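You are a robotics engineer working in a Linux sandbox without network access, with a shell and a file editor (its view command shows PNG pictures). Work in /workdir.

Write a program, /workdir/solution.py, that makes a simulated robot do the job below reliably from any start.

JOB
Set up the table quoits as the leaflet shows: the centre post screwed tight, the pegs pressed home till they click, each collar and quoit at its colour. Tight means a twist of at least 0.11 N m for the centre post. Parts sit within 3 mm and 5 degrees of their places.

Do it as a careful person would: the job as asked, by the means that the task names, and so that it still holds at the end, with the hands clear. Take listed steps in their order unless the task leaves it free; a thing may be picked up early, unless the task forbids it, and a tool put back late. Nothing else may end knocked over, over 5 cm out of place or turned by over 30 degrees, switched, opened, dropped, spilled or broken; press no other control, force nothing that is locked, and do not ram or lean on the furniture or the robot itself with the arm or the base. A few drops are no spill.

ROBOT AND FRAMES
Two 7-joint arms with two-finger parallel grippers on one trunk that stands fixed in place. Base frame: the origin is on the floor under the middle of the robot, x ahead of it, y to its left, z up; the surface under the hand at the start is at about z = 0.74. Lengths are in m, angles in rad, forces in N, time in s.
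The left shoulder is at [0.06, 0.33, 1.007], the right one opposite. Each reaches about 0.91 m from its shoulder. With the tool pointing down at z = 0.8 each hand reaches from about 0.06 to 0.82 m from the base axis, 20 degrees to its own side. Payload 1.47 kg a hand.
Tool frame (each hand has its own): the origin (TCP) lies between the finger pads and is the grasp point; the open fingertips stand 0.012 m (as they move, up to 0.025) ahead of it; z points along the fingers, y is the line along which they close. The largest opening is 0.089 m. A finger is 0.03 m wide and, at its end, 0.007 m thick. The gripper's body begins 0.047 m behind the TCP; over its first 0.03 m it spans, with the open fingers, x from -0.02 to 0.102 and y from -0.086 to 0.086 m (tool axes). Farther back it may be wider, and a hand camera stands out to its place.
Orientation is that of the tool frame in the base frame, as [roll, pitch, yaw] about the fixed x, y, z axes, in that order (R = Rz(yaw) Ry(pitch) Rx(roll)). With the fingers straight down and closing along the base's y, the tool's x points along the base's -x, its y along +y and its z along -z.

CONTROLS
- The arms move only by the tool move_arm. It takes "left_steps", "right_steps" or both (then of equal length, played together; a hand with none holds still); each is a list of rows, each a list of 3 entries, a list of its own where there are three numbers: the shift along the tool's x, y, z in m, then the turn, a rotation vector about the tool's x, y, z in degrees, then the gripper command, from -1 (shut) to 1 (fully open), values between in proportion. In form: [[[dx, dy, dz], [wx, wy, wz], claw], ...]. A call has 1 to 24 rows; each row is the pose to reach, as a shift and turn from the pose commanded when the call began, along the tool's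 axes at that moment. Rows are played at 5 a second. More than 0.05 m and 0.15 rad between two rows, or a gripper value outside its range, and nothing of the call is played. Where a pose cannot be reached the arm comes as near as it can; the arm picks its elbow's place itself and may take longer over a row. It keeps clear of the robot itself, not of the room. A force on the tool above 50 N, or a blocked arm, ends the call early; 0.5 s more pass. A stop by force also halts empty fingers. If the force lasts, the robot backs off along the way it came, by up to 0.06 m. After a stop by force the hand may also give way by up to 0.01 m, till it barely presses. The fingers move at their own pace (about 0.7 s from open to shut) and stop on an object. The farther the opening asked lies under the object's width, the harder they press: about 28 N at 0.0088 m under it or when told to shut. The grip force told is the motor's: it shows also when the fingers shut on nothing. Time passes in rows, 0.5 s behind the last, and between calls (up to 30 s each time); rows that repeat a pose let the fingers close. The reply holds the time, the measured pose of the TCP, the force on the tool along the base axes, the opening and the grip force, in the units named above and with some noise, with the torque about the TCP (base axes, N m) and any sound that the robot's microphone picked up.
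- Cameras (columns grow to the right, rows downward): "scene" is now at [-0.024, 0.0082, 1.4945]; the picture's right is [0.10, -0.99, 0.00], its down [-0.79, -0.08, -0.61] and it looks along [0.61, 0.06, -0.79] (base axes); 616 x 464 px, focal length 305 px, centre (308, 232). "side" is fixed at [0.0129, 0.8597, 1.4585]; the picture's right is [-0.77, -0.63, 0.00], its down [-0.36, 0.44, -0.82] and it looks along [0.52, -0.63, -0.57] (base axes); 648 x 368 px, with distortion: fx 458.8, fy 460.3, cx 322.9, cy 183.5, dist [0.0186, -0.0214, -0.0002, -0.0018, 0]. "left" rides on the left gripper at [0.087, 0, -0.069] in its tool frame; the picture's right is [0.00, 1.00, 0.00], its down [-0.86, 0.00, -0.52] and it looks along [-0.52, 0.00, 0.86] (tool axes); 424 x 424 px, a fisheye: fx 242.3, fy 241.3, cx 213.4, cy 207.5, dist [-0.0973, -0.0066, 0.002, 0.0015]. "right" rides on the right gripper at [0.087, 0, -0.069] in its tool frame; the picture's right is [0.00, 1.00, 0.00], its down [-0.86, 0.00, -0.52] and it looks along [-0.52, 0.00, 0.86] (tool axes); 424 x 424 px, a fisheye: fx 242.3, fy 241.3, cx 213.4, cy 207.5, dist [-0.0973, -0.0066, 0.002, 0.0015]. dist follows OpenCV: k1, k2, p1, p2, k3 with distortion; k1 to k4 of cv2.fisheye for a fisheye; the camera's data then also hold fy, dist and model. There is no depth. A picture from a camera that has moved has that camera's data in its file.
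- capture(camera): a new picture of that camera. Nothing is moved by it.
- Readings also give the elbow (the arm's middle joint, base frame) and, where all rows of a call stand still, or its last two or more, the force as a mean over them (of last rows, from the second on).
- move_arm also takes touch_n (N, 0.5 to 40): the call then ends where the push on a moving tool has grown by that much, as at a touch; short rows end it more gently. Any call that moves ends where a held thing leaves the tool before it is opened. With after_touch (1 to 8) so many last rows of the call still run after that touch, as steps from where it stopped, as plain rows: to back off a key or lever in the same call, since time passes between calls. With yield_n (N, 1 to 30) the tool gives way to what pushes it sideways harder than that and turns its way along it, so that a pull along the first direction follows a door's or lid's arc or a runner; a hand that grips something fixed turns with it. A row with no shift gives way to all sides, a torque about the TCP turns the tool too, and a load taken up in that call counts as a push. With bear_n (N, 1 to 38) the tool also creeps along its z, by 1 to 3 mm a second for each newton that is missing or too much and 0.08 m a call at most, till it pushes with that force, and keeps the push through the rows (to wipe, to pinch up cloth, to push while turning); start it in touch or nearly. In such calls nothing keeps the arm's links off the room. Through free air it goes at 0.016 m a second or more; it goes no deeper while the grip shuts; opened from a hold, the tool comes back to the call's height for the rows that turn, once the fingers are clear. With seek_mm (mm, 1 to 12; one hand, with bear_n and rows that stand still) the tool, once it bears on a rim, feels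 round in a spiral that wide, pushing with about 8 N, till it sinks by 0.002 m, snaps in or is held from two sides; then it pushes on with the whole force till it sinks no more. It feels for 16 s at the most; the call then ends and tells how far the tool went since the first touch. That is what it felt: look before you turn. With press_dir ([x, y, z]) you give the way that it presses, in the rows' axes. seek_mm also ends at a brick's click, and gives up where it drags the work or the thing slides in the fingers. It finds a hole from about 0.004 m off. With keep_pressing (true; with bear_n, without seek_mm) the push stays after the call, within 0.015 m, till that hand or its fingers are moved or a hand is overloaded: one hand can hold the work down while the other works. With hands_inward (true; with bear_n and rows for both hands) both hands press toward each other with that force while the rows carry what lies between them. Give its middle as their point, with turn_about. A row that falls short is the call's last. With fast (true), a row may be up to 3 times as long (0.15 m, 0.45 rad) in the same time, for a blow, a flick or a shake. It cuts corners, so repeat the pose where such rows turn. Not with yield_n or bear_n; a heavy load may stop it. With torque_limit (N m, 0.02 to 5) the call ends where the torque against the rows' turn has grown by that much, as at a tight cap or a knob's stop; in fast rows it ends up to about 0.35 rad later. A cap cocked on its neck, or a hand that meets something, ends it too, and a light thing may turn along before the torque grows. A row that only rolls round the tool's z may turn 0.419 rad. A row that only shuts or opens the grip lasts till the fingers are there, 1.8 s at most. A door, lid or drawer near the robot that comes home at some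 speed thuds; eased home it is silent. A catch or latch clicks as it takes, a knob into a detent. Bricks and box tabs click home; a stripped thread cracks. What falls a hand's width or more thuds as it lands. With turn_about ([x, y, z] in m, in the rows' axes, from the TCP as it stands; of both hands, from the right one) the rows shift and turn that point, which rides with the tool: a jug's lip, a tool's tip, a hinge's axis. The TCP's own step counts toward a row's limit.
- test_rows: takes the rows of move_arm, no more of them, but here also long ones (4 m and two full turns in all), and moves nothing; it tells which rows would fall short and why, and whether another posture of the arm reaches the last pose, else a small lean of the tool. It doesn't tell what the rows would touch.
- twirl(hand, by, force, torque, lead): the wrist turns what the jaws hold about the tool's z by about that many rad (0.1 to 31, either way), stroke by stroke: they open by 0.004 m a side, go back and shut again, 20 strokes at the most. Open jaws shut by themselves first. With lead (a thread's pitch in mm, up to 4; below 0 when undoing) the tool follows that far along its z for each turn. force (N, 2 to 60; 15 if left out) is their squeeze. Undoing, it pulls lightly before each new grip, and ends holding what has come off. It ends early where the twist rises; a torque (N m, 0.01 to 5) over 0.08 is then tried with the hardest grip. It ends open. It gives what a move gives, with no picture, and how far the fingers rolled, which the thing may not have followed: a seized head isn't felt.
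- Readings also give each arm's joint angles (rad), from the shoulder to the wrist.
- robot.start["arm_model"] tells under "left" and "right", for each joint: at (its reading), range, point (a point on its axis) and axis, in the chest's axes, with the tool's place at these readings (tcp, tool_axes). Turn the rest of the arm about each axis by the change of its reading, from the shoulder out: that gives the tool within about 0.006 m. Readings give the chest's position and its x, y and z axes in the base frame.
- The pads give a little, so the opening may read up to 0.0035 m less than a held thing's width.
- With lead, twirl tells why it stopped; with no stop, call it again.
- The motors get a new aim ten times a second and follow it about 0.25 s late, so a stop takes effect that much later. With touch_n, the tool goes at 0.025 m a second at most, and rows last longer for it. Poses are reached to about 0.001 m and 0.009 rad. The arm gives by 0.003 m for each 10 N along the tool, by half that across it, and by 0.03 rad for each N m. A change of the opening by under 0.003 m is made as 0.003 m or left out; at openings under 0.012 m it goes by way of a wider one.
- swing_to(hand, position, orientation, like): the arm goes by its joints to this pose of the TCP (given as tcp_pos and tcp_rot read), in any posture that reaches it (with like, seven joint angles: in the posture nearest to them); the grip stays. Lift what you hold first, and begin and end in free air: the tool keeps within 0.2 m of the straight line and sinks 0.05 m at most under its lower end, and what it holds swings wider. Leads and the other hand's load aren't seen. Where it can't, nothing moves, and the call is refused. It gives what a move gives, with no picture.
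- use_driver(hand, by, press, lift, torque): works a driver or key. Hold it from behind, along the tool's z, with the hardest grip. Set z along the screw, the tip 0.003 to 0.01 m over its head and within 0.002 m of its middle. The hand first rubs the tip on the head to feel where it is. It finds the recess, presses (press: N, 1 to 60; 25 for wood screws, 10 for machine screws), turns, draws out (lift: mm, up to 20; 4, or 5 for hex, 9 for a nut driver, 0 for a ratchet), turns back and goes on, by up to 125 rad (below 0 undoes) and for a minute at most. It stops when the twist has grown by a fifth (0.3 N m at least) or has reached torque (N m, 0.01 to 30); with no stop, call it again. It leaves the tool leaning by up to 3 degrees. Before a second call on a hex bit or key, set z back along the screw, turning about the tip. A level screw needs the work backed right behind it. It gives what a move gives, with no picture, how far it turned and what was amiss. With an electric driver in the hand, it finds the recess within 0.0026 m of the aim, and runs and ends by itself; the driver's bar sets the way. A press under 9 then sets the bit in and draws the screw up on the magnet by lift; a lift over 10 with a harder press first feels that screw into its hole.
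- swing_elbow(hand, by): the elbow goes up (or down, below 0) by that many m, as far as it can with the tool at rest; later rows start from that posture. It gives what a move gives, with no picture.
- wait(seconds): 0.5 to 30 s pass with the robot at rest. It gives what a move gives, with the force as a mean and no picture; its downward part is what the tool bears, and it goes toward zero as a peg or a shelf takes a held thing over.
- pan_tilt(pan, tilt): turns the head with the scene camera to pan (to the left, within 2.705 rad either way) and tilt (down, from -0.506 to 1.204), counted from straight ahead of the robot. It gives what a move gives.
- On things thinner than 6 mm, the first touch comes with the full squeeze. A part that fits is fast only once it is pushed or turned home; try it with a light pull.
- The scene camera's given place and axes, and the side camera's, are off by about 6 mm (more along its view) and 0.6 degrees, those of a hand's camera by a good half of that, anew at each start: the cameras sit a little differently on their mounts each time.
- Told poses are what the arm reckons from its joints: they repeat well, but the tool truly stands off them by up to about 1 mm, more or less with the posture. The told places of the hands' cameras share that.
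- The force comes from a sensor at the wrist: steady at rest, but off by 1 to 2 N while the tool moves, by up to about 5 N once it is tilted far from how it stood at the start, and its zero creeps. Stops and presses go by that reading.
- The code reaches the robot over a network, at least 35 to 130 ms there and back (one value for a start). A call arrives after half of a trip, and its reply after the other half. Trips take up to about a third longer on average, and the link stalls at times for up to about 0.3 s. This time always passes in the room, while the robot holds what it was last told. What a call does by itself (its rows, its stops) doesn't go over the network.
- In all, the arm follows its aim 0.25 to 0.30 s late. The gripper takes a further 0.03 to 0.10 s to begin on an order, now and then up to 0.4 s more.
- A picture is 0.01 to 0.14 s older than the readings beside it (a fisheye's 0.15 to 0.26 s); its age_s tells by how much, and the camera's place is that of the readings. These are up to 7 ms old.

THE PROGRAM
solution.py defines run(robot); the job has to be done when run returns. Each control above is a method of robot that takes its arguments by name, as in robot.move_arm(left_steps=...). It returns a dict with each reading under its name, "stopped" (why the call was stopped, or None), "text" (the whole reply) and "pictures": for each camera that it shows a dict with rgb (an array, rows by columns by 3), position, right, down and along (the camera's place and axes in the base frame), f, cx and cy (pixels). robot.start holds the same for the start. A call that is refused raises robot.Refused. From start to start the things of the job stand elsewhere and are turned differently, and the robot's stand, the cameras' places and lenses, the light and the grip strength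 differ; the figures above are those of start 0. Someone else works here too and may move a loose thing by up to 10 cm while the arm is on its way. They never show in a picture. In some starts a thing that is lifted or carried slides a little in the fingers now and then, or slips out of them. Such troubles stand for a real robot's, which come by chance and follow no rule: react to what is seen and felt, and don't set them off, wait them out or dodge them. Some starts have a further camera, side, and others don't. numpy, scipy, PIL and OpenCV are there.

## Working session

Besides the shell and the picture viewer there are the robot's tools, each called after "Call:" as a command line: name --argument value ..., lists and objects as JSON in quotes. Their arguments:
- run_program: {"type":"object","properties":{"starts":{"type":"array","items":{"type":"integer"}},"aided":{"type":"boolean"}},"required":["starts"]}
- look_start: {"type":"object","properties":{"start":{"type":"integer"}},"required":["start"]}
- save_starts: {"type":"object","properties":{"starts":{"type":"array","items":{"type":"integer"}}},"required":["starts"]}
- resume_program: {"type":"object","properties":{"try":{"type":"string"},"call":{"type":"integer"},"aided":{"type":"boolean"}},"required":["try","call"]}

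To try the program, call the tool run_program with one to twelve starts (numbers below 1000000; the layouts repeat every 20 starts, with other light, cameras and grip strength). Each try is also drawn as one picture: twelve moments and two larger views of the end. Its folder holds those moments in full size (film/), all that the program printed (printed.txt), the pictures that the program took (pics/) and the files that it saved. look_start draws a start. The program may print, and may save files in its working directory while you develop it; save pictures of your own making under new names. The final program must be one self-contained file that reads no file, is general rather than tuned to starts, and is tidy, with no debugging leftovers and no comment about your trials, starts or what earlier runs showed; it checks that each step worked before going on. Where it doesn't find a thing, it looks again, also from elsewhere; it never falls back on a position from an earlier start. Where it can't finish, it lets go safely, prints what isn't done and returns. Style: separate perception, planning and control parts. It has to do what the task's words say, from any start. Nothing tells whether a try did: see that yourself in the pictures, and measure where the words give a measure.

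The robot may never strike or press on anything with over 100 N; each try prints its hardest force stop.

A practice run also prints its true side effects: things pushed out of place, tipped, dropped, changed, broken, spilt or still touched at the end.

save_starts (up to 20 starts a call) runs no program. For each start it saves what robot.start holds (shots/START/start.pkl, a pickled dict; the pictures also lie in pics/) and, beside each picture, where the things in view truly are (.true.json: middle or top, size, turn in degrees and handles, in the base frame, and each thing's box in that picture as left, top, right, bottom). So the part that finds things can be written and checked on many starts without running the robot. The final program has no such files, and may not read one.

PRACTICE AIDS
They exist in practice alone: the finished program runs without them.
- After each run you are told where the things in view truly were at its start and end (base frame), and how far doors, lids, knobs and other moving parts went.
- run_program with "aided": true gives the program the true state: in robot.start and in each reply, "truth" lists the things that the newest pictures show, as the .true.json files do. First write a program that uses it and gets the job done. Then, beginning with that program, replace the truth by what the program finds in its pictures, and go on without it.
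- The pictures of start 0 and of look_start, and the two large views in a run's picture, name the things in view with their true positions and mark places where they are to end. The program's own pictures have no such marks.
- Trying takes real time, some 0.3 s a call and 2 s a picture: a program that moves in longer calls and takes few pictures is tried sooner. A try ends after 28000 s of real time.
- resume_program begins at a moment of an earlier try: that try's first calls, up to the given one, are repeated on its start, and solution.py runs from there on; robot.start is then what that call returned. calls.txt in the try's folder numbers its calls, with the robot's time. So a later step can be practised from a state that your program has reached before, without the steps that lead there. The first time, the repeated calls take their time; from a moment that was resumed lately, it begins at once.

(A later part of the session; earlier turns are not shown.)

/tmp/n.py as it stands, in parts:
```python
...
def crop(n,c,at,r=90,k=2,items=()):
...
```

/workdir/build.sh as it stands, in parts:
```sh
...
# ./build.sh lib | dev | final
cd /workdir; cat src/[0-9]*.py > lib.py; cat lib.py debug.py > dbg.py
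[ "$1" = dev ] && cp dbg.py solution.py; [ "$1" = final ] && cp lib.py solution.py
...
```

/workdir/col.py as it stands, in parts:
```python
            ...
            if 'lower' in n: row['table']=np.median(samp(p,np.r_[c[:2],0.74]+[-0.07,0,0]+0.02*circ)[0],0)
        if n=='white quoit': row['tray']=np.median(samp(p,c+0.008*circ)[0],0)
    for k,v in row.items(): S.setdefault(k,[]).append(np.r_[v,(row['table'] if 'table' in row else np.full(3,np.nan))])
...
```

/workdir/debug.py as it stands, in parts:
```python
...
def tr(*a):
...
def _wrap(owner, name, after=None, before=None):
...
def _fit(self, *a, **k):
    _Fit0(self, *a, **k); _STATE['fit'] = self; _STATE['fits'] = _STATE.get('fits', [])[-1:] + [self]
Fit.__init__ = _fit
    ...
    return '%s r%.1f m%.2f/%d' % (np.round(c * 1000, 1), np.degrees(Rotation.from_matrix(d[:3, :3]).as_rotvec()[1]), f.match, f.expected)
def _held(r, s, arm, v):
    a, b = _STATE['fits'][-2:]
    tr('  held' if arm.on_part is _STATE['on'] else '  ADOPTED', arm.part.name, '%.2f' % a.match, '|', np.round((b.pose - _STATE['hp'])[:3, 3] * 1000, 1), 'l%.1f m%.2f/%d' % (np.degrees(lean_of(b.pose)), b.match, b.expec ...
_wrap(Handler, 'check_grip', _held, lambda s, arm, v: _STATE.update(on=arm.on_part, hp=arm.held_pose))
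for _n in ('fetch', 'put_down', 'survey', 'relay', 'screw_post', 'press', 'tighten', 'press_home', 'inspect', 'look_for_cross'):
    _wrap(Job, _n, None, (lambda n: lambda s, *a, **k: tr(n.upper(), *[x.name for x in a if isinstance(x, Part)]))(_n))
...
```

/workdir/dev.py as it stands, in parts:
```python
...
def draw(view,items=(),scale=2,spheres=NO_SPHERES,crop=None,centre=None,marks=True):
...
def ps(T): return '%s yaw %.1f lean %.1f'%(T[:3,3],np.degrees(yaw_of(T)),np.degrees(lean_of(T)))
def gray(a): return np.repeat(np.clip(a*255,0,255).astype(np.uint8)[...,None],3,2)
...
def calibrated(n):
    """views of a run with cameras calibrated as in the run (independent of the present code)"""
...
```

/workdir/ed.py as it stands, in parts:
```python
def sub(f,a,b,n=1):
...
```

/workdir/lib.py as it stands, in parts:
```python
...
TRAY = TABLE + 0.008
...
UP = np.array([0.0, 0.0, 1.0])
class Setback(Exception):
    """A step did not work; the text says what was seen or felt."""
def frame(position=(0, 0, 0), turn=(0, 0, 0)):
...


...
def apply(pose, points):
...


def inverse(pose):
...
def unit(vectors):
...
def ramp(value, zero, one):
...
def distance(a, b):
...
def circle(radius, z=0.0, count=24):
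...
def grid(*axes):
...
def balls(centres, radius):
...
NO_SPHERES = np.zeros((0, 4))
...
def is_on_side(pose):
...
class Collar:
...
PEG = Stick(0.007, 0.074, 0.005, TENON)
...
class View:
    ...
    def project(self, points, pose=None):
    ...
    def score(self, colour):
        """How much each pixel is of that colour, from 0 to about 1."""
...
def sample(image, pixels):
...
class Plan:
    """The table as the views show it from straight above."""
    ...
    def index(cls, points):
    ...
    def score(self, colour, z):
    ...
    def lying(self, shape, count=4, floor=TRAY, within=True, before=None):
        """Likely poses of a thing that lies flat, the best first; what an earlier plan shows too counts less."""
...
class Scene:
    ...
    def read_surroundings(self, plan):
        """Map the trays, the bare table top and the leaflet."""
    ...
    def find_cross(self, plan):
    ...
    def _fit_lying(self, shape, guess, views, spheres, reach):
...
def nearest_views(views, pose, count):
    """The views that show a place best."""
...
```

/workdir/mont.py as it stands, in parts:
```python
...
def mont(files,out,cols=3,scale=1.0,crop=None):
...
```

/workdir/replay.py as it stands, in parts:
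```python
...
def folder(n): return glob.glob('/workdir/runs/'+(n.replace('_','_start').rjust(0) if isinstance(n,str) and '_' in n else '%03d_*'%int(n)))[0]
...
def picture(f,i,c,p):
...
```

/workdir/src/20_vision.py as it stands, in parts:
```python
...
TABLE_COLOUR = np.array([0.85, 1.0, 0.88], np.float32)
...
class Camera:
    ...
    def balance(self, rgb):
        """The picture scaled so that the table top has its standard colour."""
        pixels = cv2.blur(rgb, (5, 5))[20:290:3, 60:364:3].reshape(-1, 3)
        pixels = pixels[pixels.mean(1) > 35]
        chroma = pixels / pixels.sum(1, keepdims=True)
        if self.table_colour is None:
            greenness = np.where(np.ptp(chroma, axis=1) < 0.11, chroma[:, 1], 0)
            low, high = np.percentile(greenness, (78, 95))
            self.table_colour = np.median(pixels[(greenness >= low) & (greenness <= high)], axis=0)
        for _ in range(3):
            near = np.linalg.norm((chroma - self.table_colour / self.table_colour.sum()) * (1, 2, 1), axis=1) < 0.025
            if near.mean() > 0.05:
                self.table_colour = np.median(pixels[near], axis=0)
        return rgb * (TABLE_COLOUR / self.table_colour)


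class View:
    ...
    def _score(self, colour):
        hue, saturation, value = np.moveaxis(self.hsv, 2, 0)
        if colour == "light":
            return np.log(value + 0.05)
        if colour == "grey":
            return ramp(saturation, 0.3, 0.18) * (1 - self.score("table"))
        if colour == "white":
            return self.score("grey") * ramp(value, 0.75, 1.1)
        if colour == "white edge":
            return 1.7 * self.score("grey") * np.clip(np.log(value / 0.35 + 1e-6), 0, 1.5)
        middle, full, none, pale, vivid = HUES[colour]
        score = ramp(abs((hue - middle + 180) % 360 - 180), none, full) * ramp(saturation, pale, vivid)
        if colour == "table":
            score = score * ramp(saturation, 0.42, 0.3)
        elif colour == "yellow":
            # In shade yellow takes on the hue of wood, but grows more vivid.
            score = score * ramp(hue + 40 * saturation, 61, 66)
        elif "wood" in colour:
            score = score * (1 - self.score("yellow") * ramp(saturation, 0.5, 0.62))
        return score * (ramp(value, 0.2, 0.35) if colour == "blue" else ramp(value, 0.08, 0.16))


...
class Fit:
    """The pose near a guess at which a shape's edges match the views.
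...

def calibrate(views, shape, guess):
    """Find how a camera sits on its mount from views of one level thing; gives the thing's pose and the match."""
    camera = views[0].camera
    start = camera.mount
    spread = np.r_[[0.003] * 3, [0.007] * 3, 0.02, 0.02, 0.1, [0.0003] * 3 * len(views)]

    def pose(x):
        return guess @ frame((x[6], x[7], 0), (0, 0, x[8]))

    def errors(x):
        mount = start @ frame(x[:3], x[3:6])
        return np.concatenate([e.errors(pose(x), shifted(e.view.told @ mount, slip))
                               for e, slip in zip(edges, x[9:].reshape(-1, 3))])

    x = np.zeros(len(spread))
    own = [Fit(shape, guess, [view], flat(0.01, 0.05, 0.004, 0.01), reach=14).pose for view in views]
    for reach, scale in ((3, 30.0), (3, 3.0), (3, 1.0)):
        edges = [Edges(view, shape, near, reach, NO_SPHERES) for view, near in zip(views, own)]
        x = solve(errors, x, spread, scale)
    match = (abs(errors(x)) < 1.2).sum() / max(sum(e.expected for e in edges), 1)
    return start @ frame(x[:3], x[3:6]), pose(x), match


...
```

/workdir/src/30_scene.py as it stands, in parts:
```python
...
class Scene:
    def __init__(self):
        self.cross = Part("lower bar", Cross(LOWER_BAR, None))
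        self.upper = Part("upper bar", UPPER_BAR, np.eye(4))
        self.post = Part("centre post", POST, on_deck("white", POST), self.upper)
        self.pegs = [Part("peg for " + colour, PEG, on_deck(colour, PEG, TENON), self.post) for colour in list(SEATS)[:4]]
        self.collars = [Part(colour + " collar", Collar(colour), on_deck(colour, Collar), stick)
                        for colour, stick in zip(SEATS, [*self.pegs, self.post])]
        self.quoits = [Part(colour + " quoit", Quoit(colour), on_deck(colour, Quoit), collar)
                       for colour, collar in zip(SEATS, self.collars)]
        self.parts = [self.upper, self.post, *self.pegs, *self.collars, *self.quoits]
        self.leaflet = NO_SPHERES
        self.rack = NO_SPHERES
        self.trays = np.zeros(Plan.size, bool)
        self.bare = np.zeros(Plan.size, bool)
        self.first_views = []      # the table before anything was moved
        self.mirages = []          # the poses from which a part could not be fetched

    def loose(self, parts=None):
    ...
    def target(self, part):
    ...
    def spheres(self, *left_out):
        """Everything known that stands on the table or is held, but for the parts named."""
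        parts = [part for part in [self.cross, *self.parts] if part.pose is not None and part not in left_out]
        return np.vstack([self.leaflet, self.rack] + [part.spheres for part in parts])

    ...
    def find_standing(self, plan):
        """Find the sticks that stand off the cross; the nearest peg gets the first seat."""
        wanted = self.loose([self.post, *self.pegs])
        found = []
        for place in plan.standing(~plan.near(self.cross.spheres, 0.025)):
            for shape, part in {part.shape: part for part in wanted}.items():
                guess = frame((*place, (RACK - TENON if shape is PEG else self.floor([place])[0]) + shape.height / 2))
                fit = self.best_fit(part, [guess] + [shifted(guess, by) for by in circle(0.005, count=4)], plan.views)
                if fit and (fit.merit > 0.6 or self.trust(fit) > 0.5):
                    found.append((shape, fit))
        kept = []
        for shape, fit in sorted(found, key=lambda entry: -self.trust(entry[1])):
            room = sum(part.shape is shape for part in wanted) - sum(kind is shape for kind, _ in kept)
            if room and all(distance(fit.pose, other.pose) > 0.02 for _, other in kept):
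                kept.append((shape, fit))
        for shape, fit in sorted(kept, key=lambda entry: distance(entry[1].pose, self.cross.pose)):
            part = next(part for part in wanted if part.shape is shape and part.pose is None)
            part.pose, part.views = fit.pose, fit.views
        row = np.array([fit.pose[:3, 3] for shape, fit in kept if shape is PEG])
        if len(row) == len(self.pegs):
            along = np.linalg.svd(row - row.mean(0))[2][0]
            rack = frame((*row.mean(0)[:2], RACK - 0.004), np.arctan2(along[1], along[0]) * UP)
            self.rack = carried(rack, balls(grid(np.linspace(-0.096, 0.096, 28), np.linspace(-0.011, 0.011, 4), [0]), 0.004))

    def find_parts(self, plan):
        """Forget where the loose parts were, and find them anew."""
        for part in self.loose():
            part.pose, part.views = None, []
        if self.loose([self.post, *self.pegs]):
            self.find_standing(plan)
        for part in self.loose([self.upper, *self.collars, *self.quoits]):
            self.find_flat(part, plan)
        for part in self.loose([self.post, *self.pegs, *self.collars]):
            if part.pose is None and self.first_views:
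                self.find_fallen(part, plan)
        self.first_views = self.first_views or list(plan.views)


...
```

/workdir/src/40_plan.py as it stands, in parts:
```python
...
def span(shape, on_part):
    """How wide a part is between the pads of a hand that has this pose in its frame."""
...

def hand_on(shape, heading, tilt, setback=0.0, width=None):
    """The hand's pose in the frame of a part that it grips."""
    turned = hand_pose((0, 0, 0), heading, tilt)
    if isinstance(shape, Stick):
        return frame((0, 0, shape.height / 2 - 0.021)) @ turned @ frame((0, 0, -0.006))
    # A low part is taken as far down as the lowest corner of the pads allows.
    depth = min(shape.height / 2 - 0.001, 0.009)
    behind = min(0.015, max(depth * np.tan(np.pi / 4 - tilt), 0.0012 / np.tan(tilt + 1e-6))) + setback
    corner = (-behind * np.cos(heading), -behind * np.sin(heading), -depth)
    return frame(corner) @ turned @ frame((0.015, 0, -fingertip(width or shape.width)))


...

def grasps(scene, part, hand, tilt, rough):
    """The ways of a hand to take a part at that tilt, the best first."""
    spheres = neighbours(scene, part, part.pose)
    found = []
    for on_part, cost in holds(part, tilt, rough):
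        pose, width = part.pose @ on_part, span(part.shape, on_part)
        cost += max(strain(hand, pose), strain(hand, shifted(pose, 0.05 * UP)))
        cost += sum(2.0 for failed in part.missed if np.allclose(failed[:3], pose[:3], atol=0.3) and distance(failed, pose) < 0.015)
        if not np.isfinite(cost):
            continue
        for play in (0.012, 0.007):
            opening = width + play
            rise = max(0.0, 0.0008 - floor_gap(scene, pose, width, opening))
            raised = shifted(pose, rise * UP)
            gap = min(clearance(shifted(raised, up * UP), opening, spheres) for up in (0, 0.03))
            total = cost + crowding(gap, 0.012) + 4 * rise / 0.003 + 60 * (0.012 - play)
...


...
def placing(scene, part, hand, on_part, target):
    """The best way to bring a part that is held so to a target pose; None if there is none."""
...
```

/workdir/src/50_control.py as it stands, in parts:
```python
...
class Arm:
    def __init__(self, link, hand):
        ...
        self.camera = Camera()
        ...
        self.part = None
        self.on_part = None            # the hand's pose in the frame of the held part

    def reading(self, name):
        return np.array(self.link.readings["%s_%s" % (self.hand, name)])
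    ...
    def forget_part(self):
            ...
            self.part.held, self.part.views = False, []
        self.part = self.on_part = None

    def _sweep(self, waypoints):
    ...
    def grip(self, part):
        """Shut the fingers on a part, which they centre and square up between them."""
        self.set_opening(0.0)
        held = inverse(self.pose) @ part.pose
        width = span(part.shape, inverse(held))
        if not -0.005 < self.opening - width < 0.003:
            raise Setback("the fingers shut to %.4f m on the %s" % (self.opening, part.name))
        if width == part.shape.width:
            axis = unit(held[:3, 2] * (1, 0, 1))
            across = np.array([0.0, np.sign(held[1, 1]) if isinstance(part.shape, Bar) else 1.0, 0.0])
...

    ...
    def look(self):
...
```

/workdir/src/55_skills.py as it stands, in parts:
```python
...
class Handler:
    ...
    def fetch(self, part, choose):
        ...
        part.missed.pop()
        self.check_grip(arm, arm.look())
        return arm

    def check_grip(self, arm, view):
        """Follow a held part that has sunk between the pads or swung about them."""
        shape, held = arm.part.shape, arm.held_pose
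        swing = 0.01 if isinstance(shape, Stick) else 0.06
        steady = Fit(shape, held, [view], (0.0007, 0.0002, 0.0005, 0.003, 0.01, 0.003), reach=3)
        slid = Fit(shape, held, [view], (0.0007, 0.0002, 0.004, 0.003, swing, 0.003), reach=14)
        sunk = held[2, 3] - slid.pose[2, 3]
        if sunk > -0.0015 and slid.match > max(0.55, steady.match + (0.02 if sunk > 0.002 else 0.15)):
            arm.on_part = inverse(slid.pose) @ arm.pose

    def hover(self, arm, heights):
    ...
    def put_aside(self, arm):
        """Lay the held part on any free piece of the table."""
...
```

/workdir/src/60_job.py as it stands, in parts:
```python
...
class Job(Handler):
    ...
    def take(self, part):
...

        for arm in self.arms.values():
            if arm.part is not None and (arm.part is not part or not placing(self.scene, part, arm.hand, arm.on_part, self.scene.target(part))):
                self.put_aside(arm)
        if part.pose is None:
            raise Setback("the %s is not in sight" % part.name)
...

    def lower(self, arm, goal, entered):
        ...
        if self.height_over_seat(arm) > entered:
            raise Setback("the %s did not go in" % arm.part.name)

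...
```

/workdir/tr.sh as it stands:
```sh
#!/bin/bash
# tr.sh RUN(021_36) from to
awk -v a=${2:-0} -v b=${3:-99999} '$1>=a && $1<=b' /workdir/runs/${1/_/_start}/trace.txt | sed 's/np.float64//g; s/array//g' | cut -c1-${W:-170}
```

```bash
cd /workdir && W=200 ./tr.sh 025_59 340 343; W=200 ./tr.sh 025_59 444 476; python3 - <<'E'
import sys; sys.path.insert(0,'/tmp')
from n import *
at=(.676,.316,.755)
ims=crop('025_59',337,at,70,3)+crop('025_59',340,at,70,3)+crop('025_59',444,at,70,3)+crop('025_59',449,(.676,.316,.78),70,3)+crop('025_59',(320,335,2),at,70,3)
mont(ims,'/tmp/m.png',3,1)
E
```

```text
340 t606   track yellow collar True [0.6753 0.3154 0.7545] y0.0 l0.0 m1.00/238 3 | err [ 0.3 -1.6  0.5] y11.0 T0
342 t610      . l {'touch_n': 4} [0.6761, 0.3149, 0.7818] F [0.5, -1.0, 0.3] Tz -0.01 w 0.0403 ['stopped in row 6 (left hand): the force on the tool changed by as much as was asked; the commanded pose
342 t610 SETBACK the fingers touched something above the yellow collar
444 t838   track yellow collar True [0.6725 0.3164 0.7545] y0.1 l0.0 m1.00/237 3 | err [ 0.5 -0.6  0.5] y11.0 T0
446 t842      . l {'touch_n': 4} [0.6731, 0.3127, 0.7753] F [0.3, -0.5, 0.8] Tz 0.02 w 0.0413 
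447 t843      . l  [0.6727, 0.3128, 0.7758] F [2.2, -0.2, 1.5] Tz 0.03 w 0.0275 
448 t845   INHAND yellow collar [-8.   0.1 -0.9 -0.1] F [-0.3, -0.4, 0.4]
449 t845   held yellow collar 0.04 | [-0.2  1.2  7.4] l6.5 m0.81/57 true [-8.   0.1 -0.9 -0.1] at [ 0.67  0.31  0.8  -1.39 -0.14 -0.03]
451 t850   held yellow collar 0.00 | [-0.   1.4  7.5] l8.0 m0.73/56 true [-8.   0.1 -0.9 -0.1] at [ 0.56  0.1   0.89 -1.62 -0.14  0.01]
451 t850   cross True [0.6503 0.0964 0.75  ] y-2.5 l0.0 m0.84/272 | err [ 0.3 -1.6 -0. ] y-93.0 T0
455 t857      . l {'touch_n': 4} [0.5598, 0.0959, 0.8496] F [-0.5, -0.5, 0.8] Tz 0.02 w 0.0272 ['stopped in row 10 (left hand): the force on the tool changed by as much as was asked; the commanded pos
456 t874   SLIDE yellow collar [-8.7  0.1 -1.  12.9] F [0.3, 0.3, 8.4]
456 t874      . l {'bear_n': 8, 'seek_mm': 4} [0.5597, 0.0956, 0.8475] F [0.3, 0.3, 8.4] Tz 0.01 w 0.0269 ['the left tool went since the first touch: [-0.0007, -0.0007, -0.0021]']
457 t891   SLIDE yellow collar [-7.7  0.4 -0.7 14.8] F [-0.8, -1.6, 8.2]
457 t891      . l {'bear_n': 8, 'seek_mm': 8} [0.5608, 0.1017, 0.8477] F [-0.8, -1.6, 8.2] Tz 0.02 w 0.0269 ['the left tool went since the first touch: [0.0011, 0.0059, 0.0002]']
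457 t891 SETBACK the yellow collar did not go in
458 t892      . l  [0.5623, 0.1017, 0.8476] F [-0.3, -0.1, 0.9] Tz 0.02 w 0.0269 
460 t899   SLIDE yellow collar [-8.4  0.1 -1.8 -2. ] F [-0.2, -0.1, 0.2]
461 t900      . l  [0.3589, 0.5281, 0.9988] F [-0.1, -0.1, 0.1] Tz 0.0 w 0.0269 
462 t900 SETBACK swing_to was refused: it found no way there; nothing moved
462 t900 LOOK_FOR_CROSS
463 t905   SLIDE yellow collar [-8.  -0.2 -0.8 14.1] F [-0.4, -0.3, 0.2]
465 t907   cross True [0.6498 0.0966 0.75  ] y-2.5 l0.0 m0.78/260 | err [-0.2 -1.4 -0. ] y-93.0 T0
467 t914   held yellow collar 0.19 | [-0.1  1.2  9.1] l9.6 m0.33/55 true [-8.  -0.2 -0.8 14.1] at [ 0.56  0.1   0.89 -1.61 -0.14  0.01]
467 t914   cross True [0.6503 0.0965 0.75  ] y-2.4 l0.0 m0.80/274 | err [ 0.3 -1.5 -0. ] y-93.0 T0
471 t921      . l {'touch_n': 4} [0.5607, 0.0957, 0.8458] F [-0.4, -1.4, 1.3] Tz 0.01 w 0.0269 ['stopped in row 11 (left hand): the force on the tool changed by as much as was asked; the commanded pos
472 t934   SLIDE yellow collar [-8.7  0.1 -1.3 11.7] F [-1.1, -0.2, 0.8]
472 t934      . l {'bear_n': 8, 'seek_mm': 4} [0.5566, 0.0971, 0.837] F [-1.1, -0.2, 0.8] Tz 0.02 w 0.0269 ['the left tool went since the first touch: [-0.0043, 0.0012, -0.0089]', 'stopped in row 5 (l
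473 t943   SLIDE yellow collar [-7.8 -0.2 -2.5  1.7] F [-0.2, 0.4, 1.7]
473 t943      . l {'bear_n': 8, 'seek_mm': 8} [0.5563, 0.0969, 0.7867] F [-0.2, 0.4, 1.7] Tz 0.02 w 0.0269 ['the left tool went since the first touch: [-0.0016, 0.0006, -0.0501]', 'stopped in row 5 (l
474 t944      . l  [0.5562, 0.0969, 0.7867] F [-0.3, -0.4, 0.2] Tz 0.01 w 0.0387 
476 t946   cross True [0.6467 0.1002 0.75  ] y-4.8 l0.0 m0.80/262 | err [-0.3 -0.8 -0. ] y-95.0 T0
476 t946   seated yellow collar True 1 [-0.4 -0.1  0. ] l0.0 m0.77/56 | err [-0.4 -1.3  0.5] y-25.0 T0
476 t946   transfer red collar ('left', ([ 0.56 ,  0.365,  0.773,  0.   , -0.   , -0.   ]), 0.041, (0.12)) dt 0.1
476 t946 FETCH red collar
476 t946   transfer red collar ('left', ([ 0.56 ,  0.365,  0.773,  0.   , -0.   , -0.   ]), 0.041, (0.12)) dt 0.1
```

View /tmp/m.png

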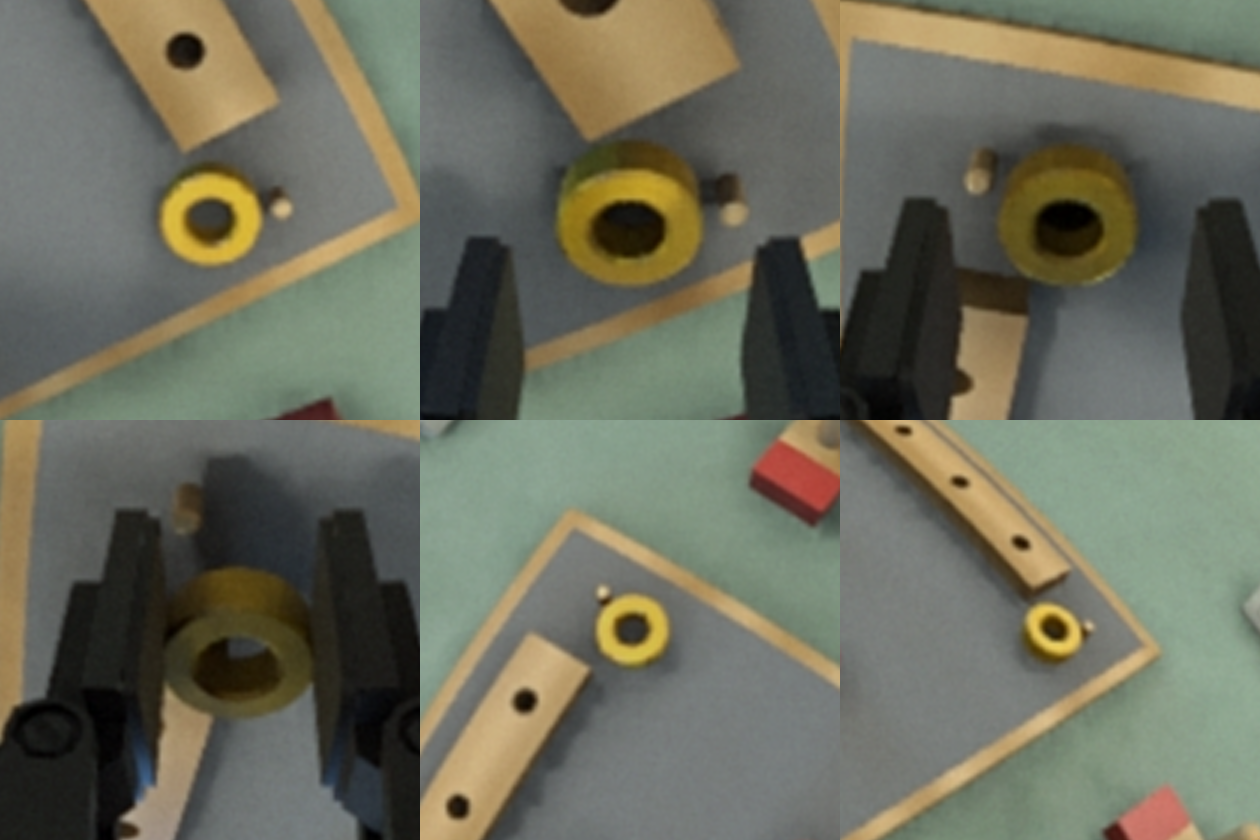

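```bash
cd /workdir && cat ed.py; cat > /tmp/h.py <<'E'
import sys; sys.path.insert(0,'/workdir')
import re,glob,numpy as np,collections
D=collections.defaultdict(list)
for f in sorted(glob.glob('/workdir/runs/02[45]_*/trace.txt')):
    for l in open(f):
        m=re.match(r'(\d+) t\d+ +(held|ADOPTED) (.*?) (\d\.\d\d) \| \[(.*?)\] l(\S+) m(\S+)/(\d+) true \[(.*?)\]',l)
        if not m: continue
        k='peg' if m[3].startswith('peg') else m[3].split()[-1]
        t=np.array(m[9].split(),float)
        D[k].append(float(m[4]))
        if m[2]=='ADOPTED' or float(m[4])<0.4 or (len(t) and abs(t[:3]).max()>2.6): print(f.split('/')[-2],l.strip()[:130])
for k,v in D.items(): print(k,len(v),np.percentile(v,[0,2,10,50]))
E
python3 /tmp/h.py | tail -60
```

```text
def sub(f,a,b,n=1):
    s=open('/workdir/src/'+f).read(); assert s.count(a)==n,(f,a,s.count(a)); open('/workdir/src/'+f,'w').write(s.replace(a,b))
024_start55 291 t637   held peg for blue 0.36 | [-0.  -0.   0.5] l0.3 m0.32/12 true [ 1.5  0.1 -0.3 -0.2] at [ 0.6  -0.09  0.83 -0.7  -0.   -0
024_start56 462 t863   held white collar 0.37 | [-0.   0.2 -0.4] l2.1 m0.42/60 true [-0.1  0.8 -0.  -0.1] at [ 0.61  0.06  0.88 -0.53 -0.   -0
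024_start57 110 t245   held centre post 0.94 | [-0.3 -0.3  1.7] l96.4 m0.94/81 true [ 1.1  0.4 -3.   0.5] at [ 0.69  0.25  0.79  1.48  0.11 -0
025_start59 176 t353   ADOPTED peg for blue 0.52 | [-0.2 -0.1 -0.7] l0.2 m0.68/18 true [] at [ 0.65  0.01  0.83 -0.57  0.    0.  ]
025_start59 449 t845   held yellow collar 0.04 | [-0.2  1.2  7.4] l6.5 m0.81/57 true [-8.   0.1 -0.9 -0.1] at [ 0.67  0.31  0.8  -1.39 -0.14 -
025_start59 451 t850   held yellow collar 0.00 | [-0.   1.4  7.5] l8.0 m0.73/56 true [-8.   0.1 -0.9 -0.1] at [ 0.56  0.1   0.89 -1.62 -0.14  
025_start59 467 t914   held yellow collar 0.19 | [-0.1  1.2  9.1] l9.6 m0.33/55 true [-8.  -0.2 -0.8 14.1] at [ 0.56  0.1   0.89 -1.61 -0.14  
025_start62 235 t432   ADOPTED peg for yellow 0.28 | [ 0.   0.1 -2.2] l0.3 m0.80/21 true [-1.6 -0.   1.3 -0.3] at [ 0.56  0.16  0.83 -0.39  0.
025_start62 265 t474   ADOPTED peg for red 0.20 | [ 0.   0.  -2.9] l0.2 m0.68/18 true [-1.7 -0.6  3.1 -0.2] at [ 0.66  0.25  0.83 -0.22  0.   
025_start63 59 t138   ADOPTED upper bar 0.78 | [-0.5 -0.2 -2.6] l2.6 m0.94/123 true [ 0.4 -0.3  2.7  1.8] at [ 0.62  0.1   0.85 -0.    0.    0
025_start63 363 t627   held white collar 0.32 | [-0.  -0.2  0.9] l0.4 m0.33/60 true [ 0.6  0.1  0.6 -0. ] at [ 0.64  0.1   0.88 -0.41 -0.    0
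025_start75 362 t597   held white collar 0.37 | [-0.1 -0.1 -2.3] l1.7 m0.38/60 true [ 0.5 -0.1 -0.5 -0.1] at [ 0.6  -0.    0.88 -0.53 -0.   -0
bar 32 [0.52   0.5262 0.681  0.905 ]
post 32 [0.82   0.8262 0.86   0.93  ]
peg 120 [0.2    0.3752 0.48   0.6   ]
collar 86 [0.    0.145 0.48  0.695]
quoit 87 [0.65   0.7604 0.86   0.96  ]
```

```bash
cd /workdir && cat > /tmp/w.py <<'E'
import sys; sys.path.insert(0,'/tmp')
from n import *
V=calibrated('025_75'); vs=[V[i] for i in sorted(V)[:7]]
P=Plan(vs); S=Scene(); S.read_surroundings(P); S.find_cross(P)
p=S.quoits[-1]
for g in P.lying(p.shape,6):
    w=nearest_views(vs,g,2)
    f=S._fit_lying(p.shape,g,w,NO_SPHERES,9)
    print(ps(g),ps(f.pose),f.match,f.merit,[sorted(V)[vs.index(v)] for v in w])
at=(.629,-.254,.753)
w=nearest_views(vs,frame(at),2)
ims=[draw(v,[(p.shape,frame((.629,-.256,.7535)))],4,crop=50,centre=at) for v in w]
ims+=[draw(v,[],4,crop=50,centre=at) for v in w]
ims+=[gray(P.score('white',TRAY+.009))[80:180,170:270].repeat(4,0).repeat(4,1)]
mont(ims,'/tmp/m.png',3,1)
V=calibrated('025_59'); v=V[449]
import pickle
held=v.tool@inverse(frame())
E
python3 /tmp/w.py
```

```text
[ 0.63   -0.2575  0.7515] yaw 0.0 lean 0.0 [ 0.6287 -0.2572  0.7535] yaw 0.1 lean 0.0 0.425 0.35401241762082625 [8, 10]
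```

View /tmp/m.png

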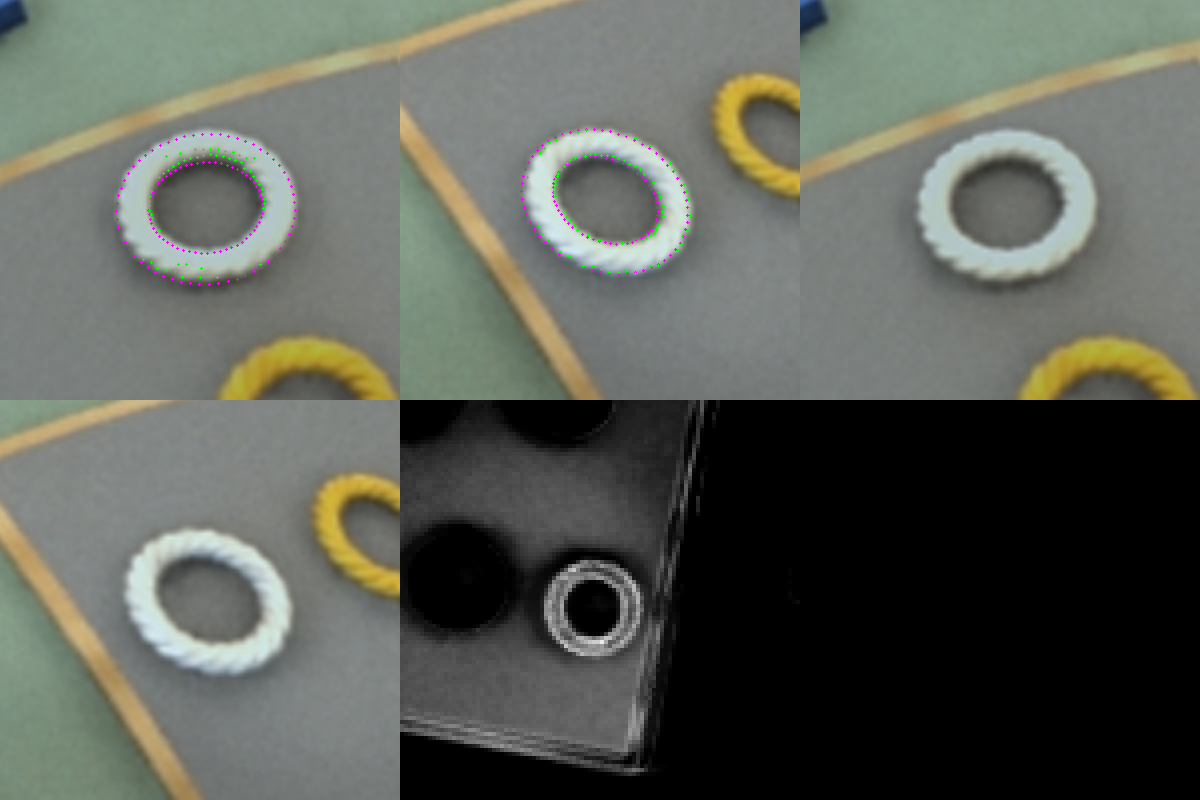

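```bash
cd /workdir && cat > /tmp/w.py <<'E'
import sys; sys.path.insert(0,'/tmp')
from n import *
for n in ['025_75','025_60','025_61','025_59','025_62','025_63','024_53','024_54','024_55','024_56','024_57','024_58','023_48','023_49','023_50','023_51','023_52']:
    V=calibrated(n); ks=sorted(V)[:7]; vs=[V[i] for i in ks]
    T=[t for v in vs for t in v.truth or [] if t['name']=='white quoit'][0]
    pose=frame(T['centre'])
    for v in nearest_views(vs,pose,2):
        px=v.project(apply(pose,circle(.024,.003,40)))[None]
        raw=v.rgb*0
        import replay
        f=folder(n); k=ks[vs.index(v)]
        raw=picture(f,k,v.hand,{})['rgb'].astype(np.float32)
        print(n,k,np.median(sample(raw,px)[0],0),np.median(sample(v.hsv,px)[0],0).round(2),'table %.2f white %.2f'%(sample(v.score('table'),px).mean(),sample(v.score('white'),px).mean()),'tablev99 %.2f'%np.percentile(v.hsv[...,2][v.score('table')>.9],99), 'tray',np.median(sample(v.hsv,v.project(apply(pose,circle(.04,-.005,40)))[None])[0],0).round(2))
E
python3 /tmp/w.py
```

```text
025_75 8 [254.9766 254.6406 248.    ] [173.97   0.09   1.32] table 0.77 white 0.23 tablev99 1.08 tray [113.92   0.04   0.83]
025_75 10 [249.6191 243.8535 231.1621] [170.16   0.08   1.45] table 0.44 white 0.56 tablev99 1.12 tray [154.35   0.04   0.85]
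025_60 9 [228.8203 212.5166 202.3789] [122.66   0.04   1.34] table 0.01 white 0.99 tablev99 1.14 tray [178.39   0.05   0.72]
025_60 7 [231.3906 210.9297 197.2109] [109.08   0.05   1.4 ] table 0.04 white 0.96 tablev99 1.17 tray [189.28   0.05   0.86]
025_61 7 [191.75   180.1934 176.2773] [74.94  0.07  1.45] table 0.10 white 0.90 tablev99 1.09 tray [170.     0.03   0.81]
025_61 9 [195.4375 186.7607 187.5566] [78.91  0.06  1.58] table 0.07 white 0.93 tablev99 1.21 tray [124.91   0.03   0.84]
025_59 10 [188.9165 192.771  187.6855] [91.19  0.05  1.31] table 0.03 white 0.97 tablev99 1.12 tray [165.42   0.05   0.73]
025_59 8 [184.0303 184.9473 178.5093] [86.31  0.05  1.38] table 0.03 white 0.97 tablev99 1.16 tray [159.41   0.04   0.85]
025_62 9 [220.3691 206.3447 199.5205] [145.35   0.05   1.45] table 0.07 white 0.93 tablev99 1.12 tray [168.63   0.03   0.8 ]
025_62 21 [213.8379 202.457  196.1797] [117.63   0.05   1.52] table 0.03 white 0.97 tablev99 1.22 tray [70.53  0.03  0.94]
025_63 10 [193.8174 187.4531 182.6094] [115.05   0.05   1.26] table 0.06 white 0.93 tablev99 1.20 tray [179.47   0.06   0.72]
025_63 8 [199.4219 191.1016 184.2422] [87.84  0.05  1.4 ] table 0.01 white 0.99 tablev99 1.14 tray [183.35   0.04   0.86]
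024_53 7 [230.0435 214.1973 198.709 ] [110.63   0.05   1.44] table 0.02 white 0.98 tablev99 1.09 tray [164.36   0.03   0.8 ]
024_53 9 [201.9766 191.0977 182.9951] [172.44   0.05   1.5 ] table 0.10 white 0.90 tablev99 1.19 tray [167.4    0.04   0.87]
024_54 9 [158.1924 152.832  148.0605] [126.66   0.04   1.35] table 0.00 white 1.00 tablev99 1.17 tray [141.43   0.03   0.72]
024_54 7 [173.6826 167.2158 156.5801] [87.3   0.04  1.42] table 0.00 white 1.00 tablev99 1.11 tray [177.43   0.05   0.84]
024_55 7 [213.7285 196.6729 182.2832] [101.36   0.06   1.44] table 0.14 white 0.86 tablev99 1.10 tray [169.14   0.05   0.81]
024_55 9 [186.7158 173.8984 166.5117] [126.12   0.04   1.48] table 0.02 white 0.98 tablev99 1.17 tray [160.07   0.03   0.81]
024_56 9 [176.6709 163.7041 150.4312] [121.31   0.03   1.33] table 0.00 white 1.00 tablev99 1.16 tray [126.02   0.04   0.76]
024_56 7 [207.9688 192.4917 175.001 ] [108.43   0.04   1.4 ] table 0.01 white 0.99 tablev99 1.14 tray [170.12   0.06   0.84]
024_57 9 [174.3691 148.4648 134.5645] [153.09   0.05   1.31] table 0.04 white 0.96 tablev99 1.13 tray [133.56   0.04   0.75]
024_57 21 [169.8301 161.6719 156.9375] [104.35   0.05   1.59] table 0.02 white 0.98 tablev99 1.25 tray [101.4    0.05   0.89]
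024_58 9 [187.2939 173.4424 160.4229] [146.87   0.04   1.43] table 0.06 white 0.94 tablev99 1.20 tray [176.99   0.04   0.75]
024_58 7 [183.876  167.499  152.3945] [121.67   0.04   1.41] table 0.01 white 0.99 tablev99 1.10 tray [192.58   0.05   0.81]
023_48 10 [175.832  167.2539 157.3535] [151.15   0.04   1.32] table 0.01 white 0.99 tablev99 1.18 tray [148.42   0.06   0.74]
023_48 8 [188.0898 178.6953 164.6318] [115.68   0.04   1.32] table 0.02 white 0.98 tablev99 1.12 tray [164.81   0.06   0.84]
023_49 10 [204.2026 190.2656 181.3115] [110.71   0.05   1.29] table 0.10 white 0.90 tablev99 1.10 tray [120.32   0.05   0.74]
023_49 8 [249.9336 233.2334 218.8779] [110.8    0.06   1.43] table 0.24 white 0.76 tablev99 1.09 tray [135.05   0.04   0.85]
023_50 8 [177.499  167.4922 163.7627] [107.58   0.05   1.6 ] table 0.02 white 0.98 tablev99 1.22 tray [112.41   0.04   0.88]
023_50 6 [170.0459 159.8979 153.8242] [98.76  0.04  1.38] table 0.02 white 0.98 tablev99 1.16 tray [123.36   0.05   0.87]
023_51 10 [178.6895 169.2202 162.4062] [127.35   0.04   1.3 ] table 0.01 white 0.99 tablev99 1.12 tray [173.51   0.04   0.7 ]
023_51 8 [201.3179 186.375  175.8877] [98.    0.04  1.44] table 0.01 white 0.99 tablev99 1.11 tray [186.15   0.05   0.84]
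023_52 9 [168.1074 158.9097 155.5596] [127.26   0.04   1.26] table 0.02 white 0.97 tablev99 1.08 tray [181.46   0.04   0.68]
023_52 7 [180.3574 169.6416 163.0566] [85.65  0.05  1.37] table 0.02 white 0.98 tablev99 1.09 tray [182.17   0.04   0.83]
```

```bash
cd /workdir && cp -r src old/src_025 && python3 - <<'E'
from ed import sub
sub('20_vision.py','''        return rgb * (TABLE_COLOUR / self.table_colour)
''','''        balanced = rgb * (TABLE_COLOUR / self.table_colour)
        overexposed = ramp(np.median(rgb, axis=2, keepdims=True), 235, 250) * ramp(rgb.min(2, keepdims=True), 190, 215)
        return balanced + overexposed * (balanced.max(2, keepdims=True) - balanced)
''')
sub('20_vision.py','''        """The picture scaled so that the table top has its standard colour."""''','''        """The picture scaled so that the table top has its standard colour, and overexposed white stays white."""''')
sub('20_vision.py','''            score = score * ramp(saturation, 0.42, 0.3)
''','''            score = score * ramp(saturation, 0.42, 0.3) * ramp(value, 1.4, 1.25)
''')
sub('20_vision.py','ramp(value, 0.75, 1.1)','ramp(value, 0.8, 1.2)')
# held fit
sub('55_skills.py','''        self.check_grip(arm, arm.look())
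        return arm

    def check_grip(self, arm, view):
        """Follow a held part that has sunk between the pads or swung about them."""
        shape, held = arm.part.shape, arm.held_pose
        swing = 0.01 if isinstance(shape, Stick) else 0.06
        steady = Fit(shape, held, [view], (0.0007, 0.0002, 0.0005, 0.003, 0.01, 0.003), reach=3)
        slid = Fit(shape, held, [view], (0.0007, 0.0002, 0.004, 0.003, swing, 0.003), reach=14)
        sunk = held[2, 3] - slid.pose[2, 3]
        if sunk > -0.0015 and slid.match > max(0.55, steady.match + (0.02 if sunk > 0.002 else 0.15)):
            arm.on_part = inverse(slid.pose) @ arm.pose
''','''        self.check_grip(arm, arm.look())
        return arm

    def check_grip(self, arm, view):
        arm.on_part = inverse(fit_held(arm.part.shape, arm.held_pose, view)) @ arm.pose
''')
sub('20_vision.py','''def calibrate(views, shape, guess):''','''def fit_held(shape, held, view):
    """The pose of a held part; it may have sunk between the pads, swung about them or been pushed aside."""
    swing = 0.01 if isinstance(shape, Stick) else 0.06
    steady = Fit(shape, held, [view], (0.0007, 0.0002, 0.0005, 0.003, 0.01, 0.003), reach=3)
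    slid = Fit(shape, held, [view], (0.0007, 0.0002, 0.004, 0.003, swing, 0.003), reach=14)
    sunk = held[2, 3] - slid.pose[2, 3]
    fits = [slid] if sunk > -0.0015 and slid.match > max(0.55, steady.match + (0.02 if sunk > 0.002 else 0.15)) else []
    if steady.match < 0.2:
        aside = Fit(shape, held, [view], (0.005, 0.0002, 0.0005, 0.003, 0.01, 0.003), reach=18)
        fits += [aside] if aside.match > 0.65 else []
    return max(fits, key=lambda fit: fit.merit).pose if fits else held


def calibrate(views, shape, guess):''')
# rolled bar
sub('50_control.py','''        width = span(part.shape, inverse(held))
        if not -0.005 < self.opening - width < 0.003:
            raise Setback("the fingers shut to %.4f m on the %s" % (self.opening, part.name))
        if width == part.shape.width:
''','''        width = span(part.shape, inverse(held))
        if not -0.005 < self.opening - width < 0.003 + overhang(part.shape, inverse(held)):
            raise Setback("the fingers shut to %.4f m on the %s" % (self.opening, part.name))
        if width == part.shape.width and self.opening < width + 0.0015:
''')
sub('50_control.py','"""Shut the fingers on a part, which they centre and square up between them."""','"""Shut the fingers on a part. They centre it, and square it up unless they have caught it by its corners."""')
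sub('40_plan.py','''def hand_on(shape''','''def overhang(shape, on_part):
    """How much wider a bar is between pads that lean against its sides."""
    return shape.height * abs(on_part[2, 1]) if isinstance(shape, Bar) else 0.0


def hand_on(shape''')
sub('40_plan.py','''            opening = width + play
''','''            opening = width + overhang(part.shape, on_part) + play
''')
sub('40_plan.py','''        cost += sum(2.0 for failed in part.missed if np.allclose(failed[:3], pose[:3], atol=0.3) and distance(failed, pose) < 0.015)
''','''        cost += sum(likeness(pose, failed) for failed in part.missed)
''')
sub('40_plan.py','''def grasps(scene, part, hand, tilt, rough):''','''def likeness(pose, other):
    """How much two poses of a hand put the fingers in the same places, from 0 to 2."""
    same_line, same_way = (pose[:3, 1] @ other[:3, 1]) ** 2, np.allclose(pose[:3, :3], other[:3, :3], atol=0.3)
    return (same_line + same_way) * ramp(distance(pose, other), 0.025, 0.005)


def grasps(scene, part, hand, tilt, rough):''')
# pin
sub('30_scene.py','''        self.rack = NO_SPHERES
''','''        self.rack = NO_SPHERES
        self.pin = NO_SPHERES          # on which the post stands in its tray
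''')
sub('30_scene.py','[self.leaflet, self.rack]','[self.leaflet, self.rack, self.pin]')
sub('30_scene.py','''        row = np.array([fit.pose[:3, 3] for shape, fit in kept if shape is PEG])
        if len(row) == len(self.pegs):
''','''
    def find_holders(self):
        """Place the pin and the rack by the post and the pegs, while these still stand there."""
        if self.post.pose is not None and not len(self.pin):
            self.pin = balls(grid(*self.post.pose[:2, 3:], TRAY + np.array([0.003, 0.007, 0.011])), 0.0035)
        row = np.array([peg.pose[:3, 3] for peg in self.loose(self.pegs) if peg.pose is not None and not is_on_side(peg.pose)])
        if len(row) == len(self.pegs):
''')
sub('30_scene.py','''            self.find_standing(plan)
''','''            self.find_standing(plan)
            self.find_holders()
''')
# re-grasp
sub('50_control.py','''        self.on_part = None            # the hand's pose in the frame of the held part
''','''        self.on_part = None            # the hand's pose in the frame of the held part
        self.bad_grip = False          # whether that part should be put down and taken anew
''')
sub('50_control.py','''        self.part = self.on_part = None
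''','''        self.part, self.on_part, self.bad_grip = None, None, False
''')
sub('60_job.py','''            raise Setback("the %s did not go in" % arm.part.name)''','''            arm.bad_grip = not isinstance(arm.part.shape, Stick)
            raise Setback("the %s did not go in" % arm.part.name)''')
sub('60_job.py','''        for arm in self.arms.values():
            if arm.part is not None and (arm.part is not part or not placing(self.scene, part, arm.hand, arm.on_part, self.scene.target(part))):
                self.put_aside(arm)
''','''        def is_ready(arm):
            return arm.part is part and not arm.bad_grip and placing(self.scene, part, arm.hand, arm.on_part, self.scene.target(part))

        for arm in self.arms.values():
            if arm.part is not None and not is_ready(arm):
                self.put_aside(arm)
''')
s=open('debug.py').read()
a=s.index('def _held(r'); b=s.index("for _n in ('fetch'")
s=s[:a]+'''def _held(r, s, arm, v):
    fits = _STATE['fits']; d = (arm.held_pose - _STATE['hp'])[:3, 3] * 1000
    tr('  held' if abs(d).max() < 1e-3 else '  ADOPTED', arm.part.name, np.round(d, 1), ' '.join('%.2f' % f.match for f in fits), '/%d' % fits[0].expected, 'true', np.round(_STATE.get('in' + arm.hand, []), 1), 'at', np.round(arm.coordinates, 2))
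_wrap(Handler, 'check_grip', _held, lambda s, arm, v: _STATE.update(hp=arm.held_pose, fits=[]))
'''+s[b:]
s=s.replace("_STATE.get('fits', [])[-1:] + [self]","_STATE.get('fits', [])[-3:] + [self]")
open('debug.py','w').write(s)
E
./build.sh dev; cat > /tmp/w2.py <<'E'
import sys; sys.path.insert(0,'/tmp')
from n import *
V=calibrated('025_59')
for k in (449,451,467):
    v=V[k]; t=[t for t in v.truth if t['name']=='yellow collar'][0]
    # believed pose: truth shifted back by the in-hand error
    c=np.array(t['centre'])+v.tool[:3,:3]@np.array([.008,0,.0009])+(.0005,-.0008,0)
    held=v.tool.copy(); held[:3,3]=c
    ax=unit(v.tool[:3,:3].T@UP*(1,0,1)); held[:3,:3]=v.tool[:3,:3]@np.column_stack([np.cross((0,1,0),ax),(0,1,0),ax])
    dbg._STATE['fits']=[]
    p=fit_held(Collar('yellow'),held,v); print(k,[(round(f.match,2),round(f.merit,2)) for f in dbg._STATE['fits']],(p[:3,3]-t['centre'])*1000)
V=calibrated('025_75'); vs=[V[i] for i in sorted(V)[:7]]
P=Plan(vs); S=Scene(); S.read_surroundings(P); S.find_cross(P)
for p in (S.quoits[-1],S.collars[-1]):
  for g in P.lying(p.shape,6):
    w=nearest_views(vs,g,2)
    f=S._fit_lying(p.shape,g,w,NO_SPHERES,9)
    print(ps(g),ps(f.pose),f.match,f.merit,[sorted(V)[vs.index(v)] for v in w])
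E
python3 /tmp/w2.py
```

```text
449 [(0.04, np.float64(0.03)), (0.74, np.float64(0.69)), (0.8, np.float64(0.76))] [ 0.3091 -0.6213  0.5481]
451 [(0.0, np.float64(-0.0)), (0.73, np.float64(0.69)), (0.75, np.float64(0.74))] [ 0.3061 -1.175   0.4776]
467 [(0.17, np.float64(0.15)), (0.44, np.float64(0.39)), (0.53, np.float64(0.51))] [ 0.162  -8.839   0.2654]
[ 0.63   -0.255   0.7515] yaw 0.0 lean 0.0 [ 0.6289 -0.2559  0.7565] yaw -0.0 lean 0.3 0.9916666666666667 0.9147070788811138 [8, 10]
[0.6    0.37   0.7525] yaw 0.0 lean 0.0 [0.5992 0.3697 0.7545] yaw -0.0 lean 0.0 1.0 0.9324931554820431 [17, 19]
[ 0.6175 -0.2425  0.7525] yaw 0.0 lean 0.0 [ 0.6193 -0.2357  0.7426] yaw 4.3 lean 37.2 0.3611111111111111 0.3549625303803328 [8, 10]
[ 0.6425 -0.2275  0.7525] yaw 0.0 lean 0.0 [ 0.6417 -0.2274  0.7545] yaw -0.0 lean 0.0 0.22916666666666666 0.2034231391238802 [10, 8]
[ 0.6175 -0.2675  0.7525] yaw 0.0 lean 0.0 [ 0.6254 -0.2692  0.7545] yaw -0.1 lean 0.0 0.18055555555555555 0.12074983801540551 [8, 10]
[0.4    0.605  0.7525] yaw 0.0 lean 0.0 [0.4031 0.5994 0.75  ] yaw -0.6 lean 17.6 0.449438202247191 0.44886689172393557 [19, 13]
[ 0.6425 -0.2675  0.7525] yaw 0.0 lean 0.0 [ 0.6384 -0.267   0.7575] yaw 4.5 lean 31.4 0.3333333333333333 0.3323613698419854 [8, 10]
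```

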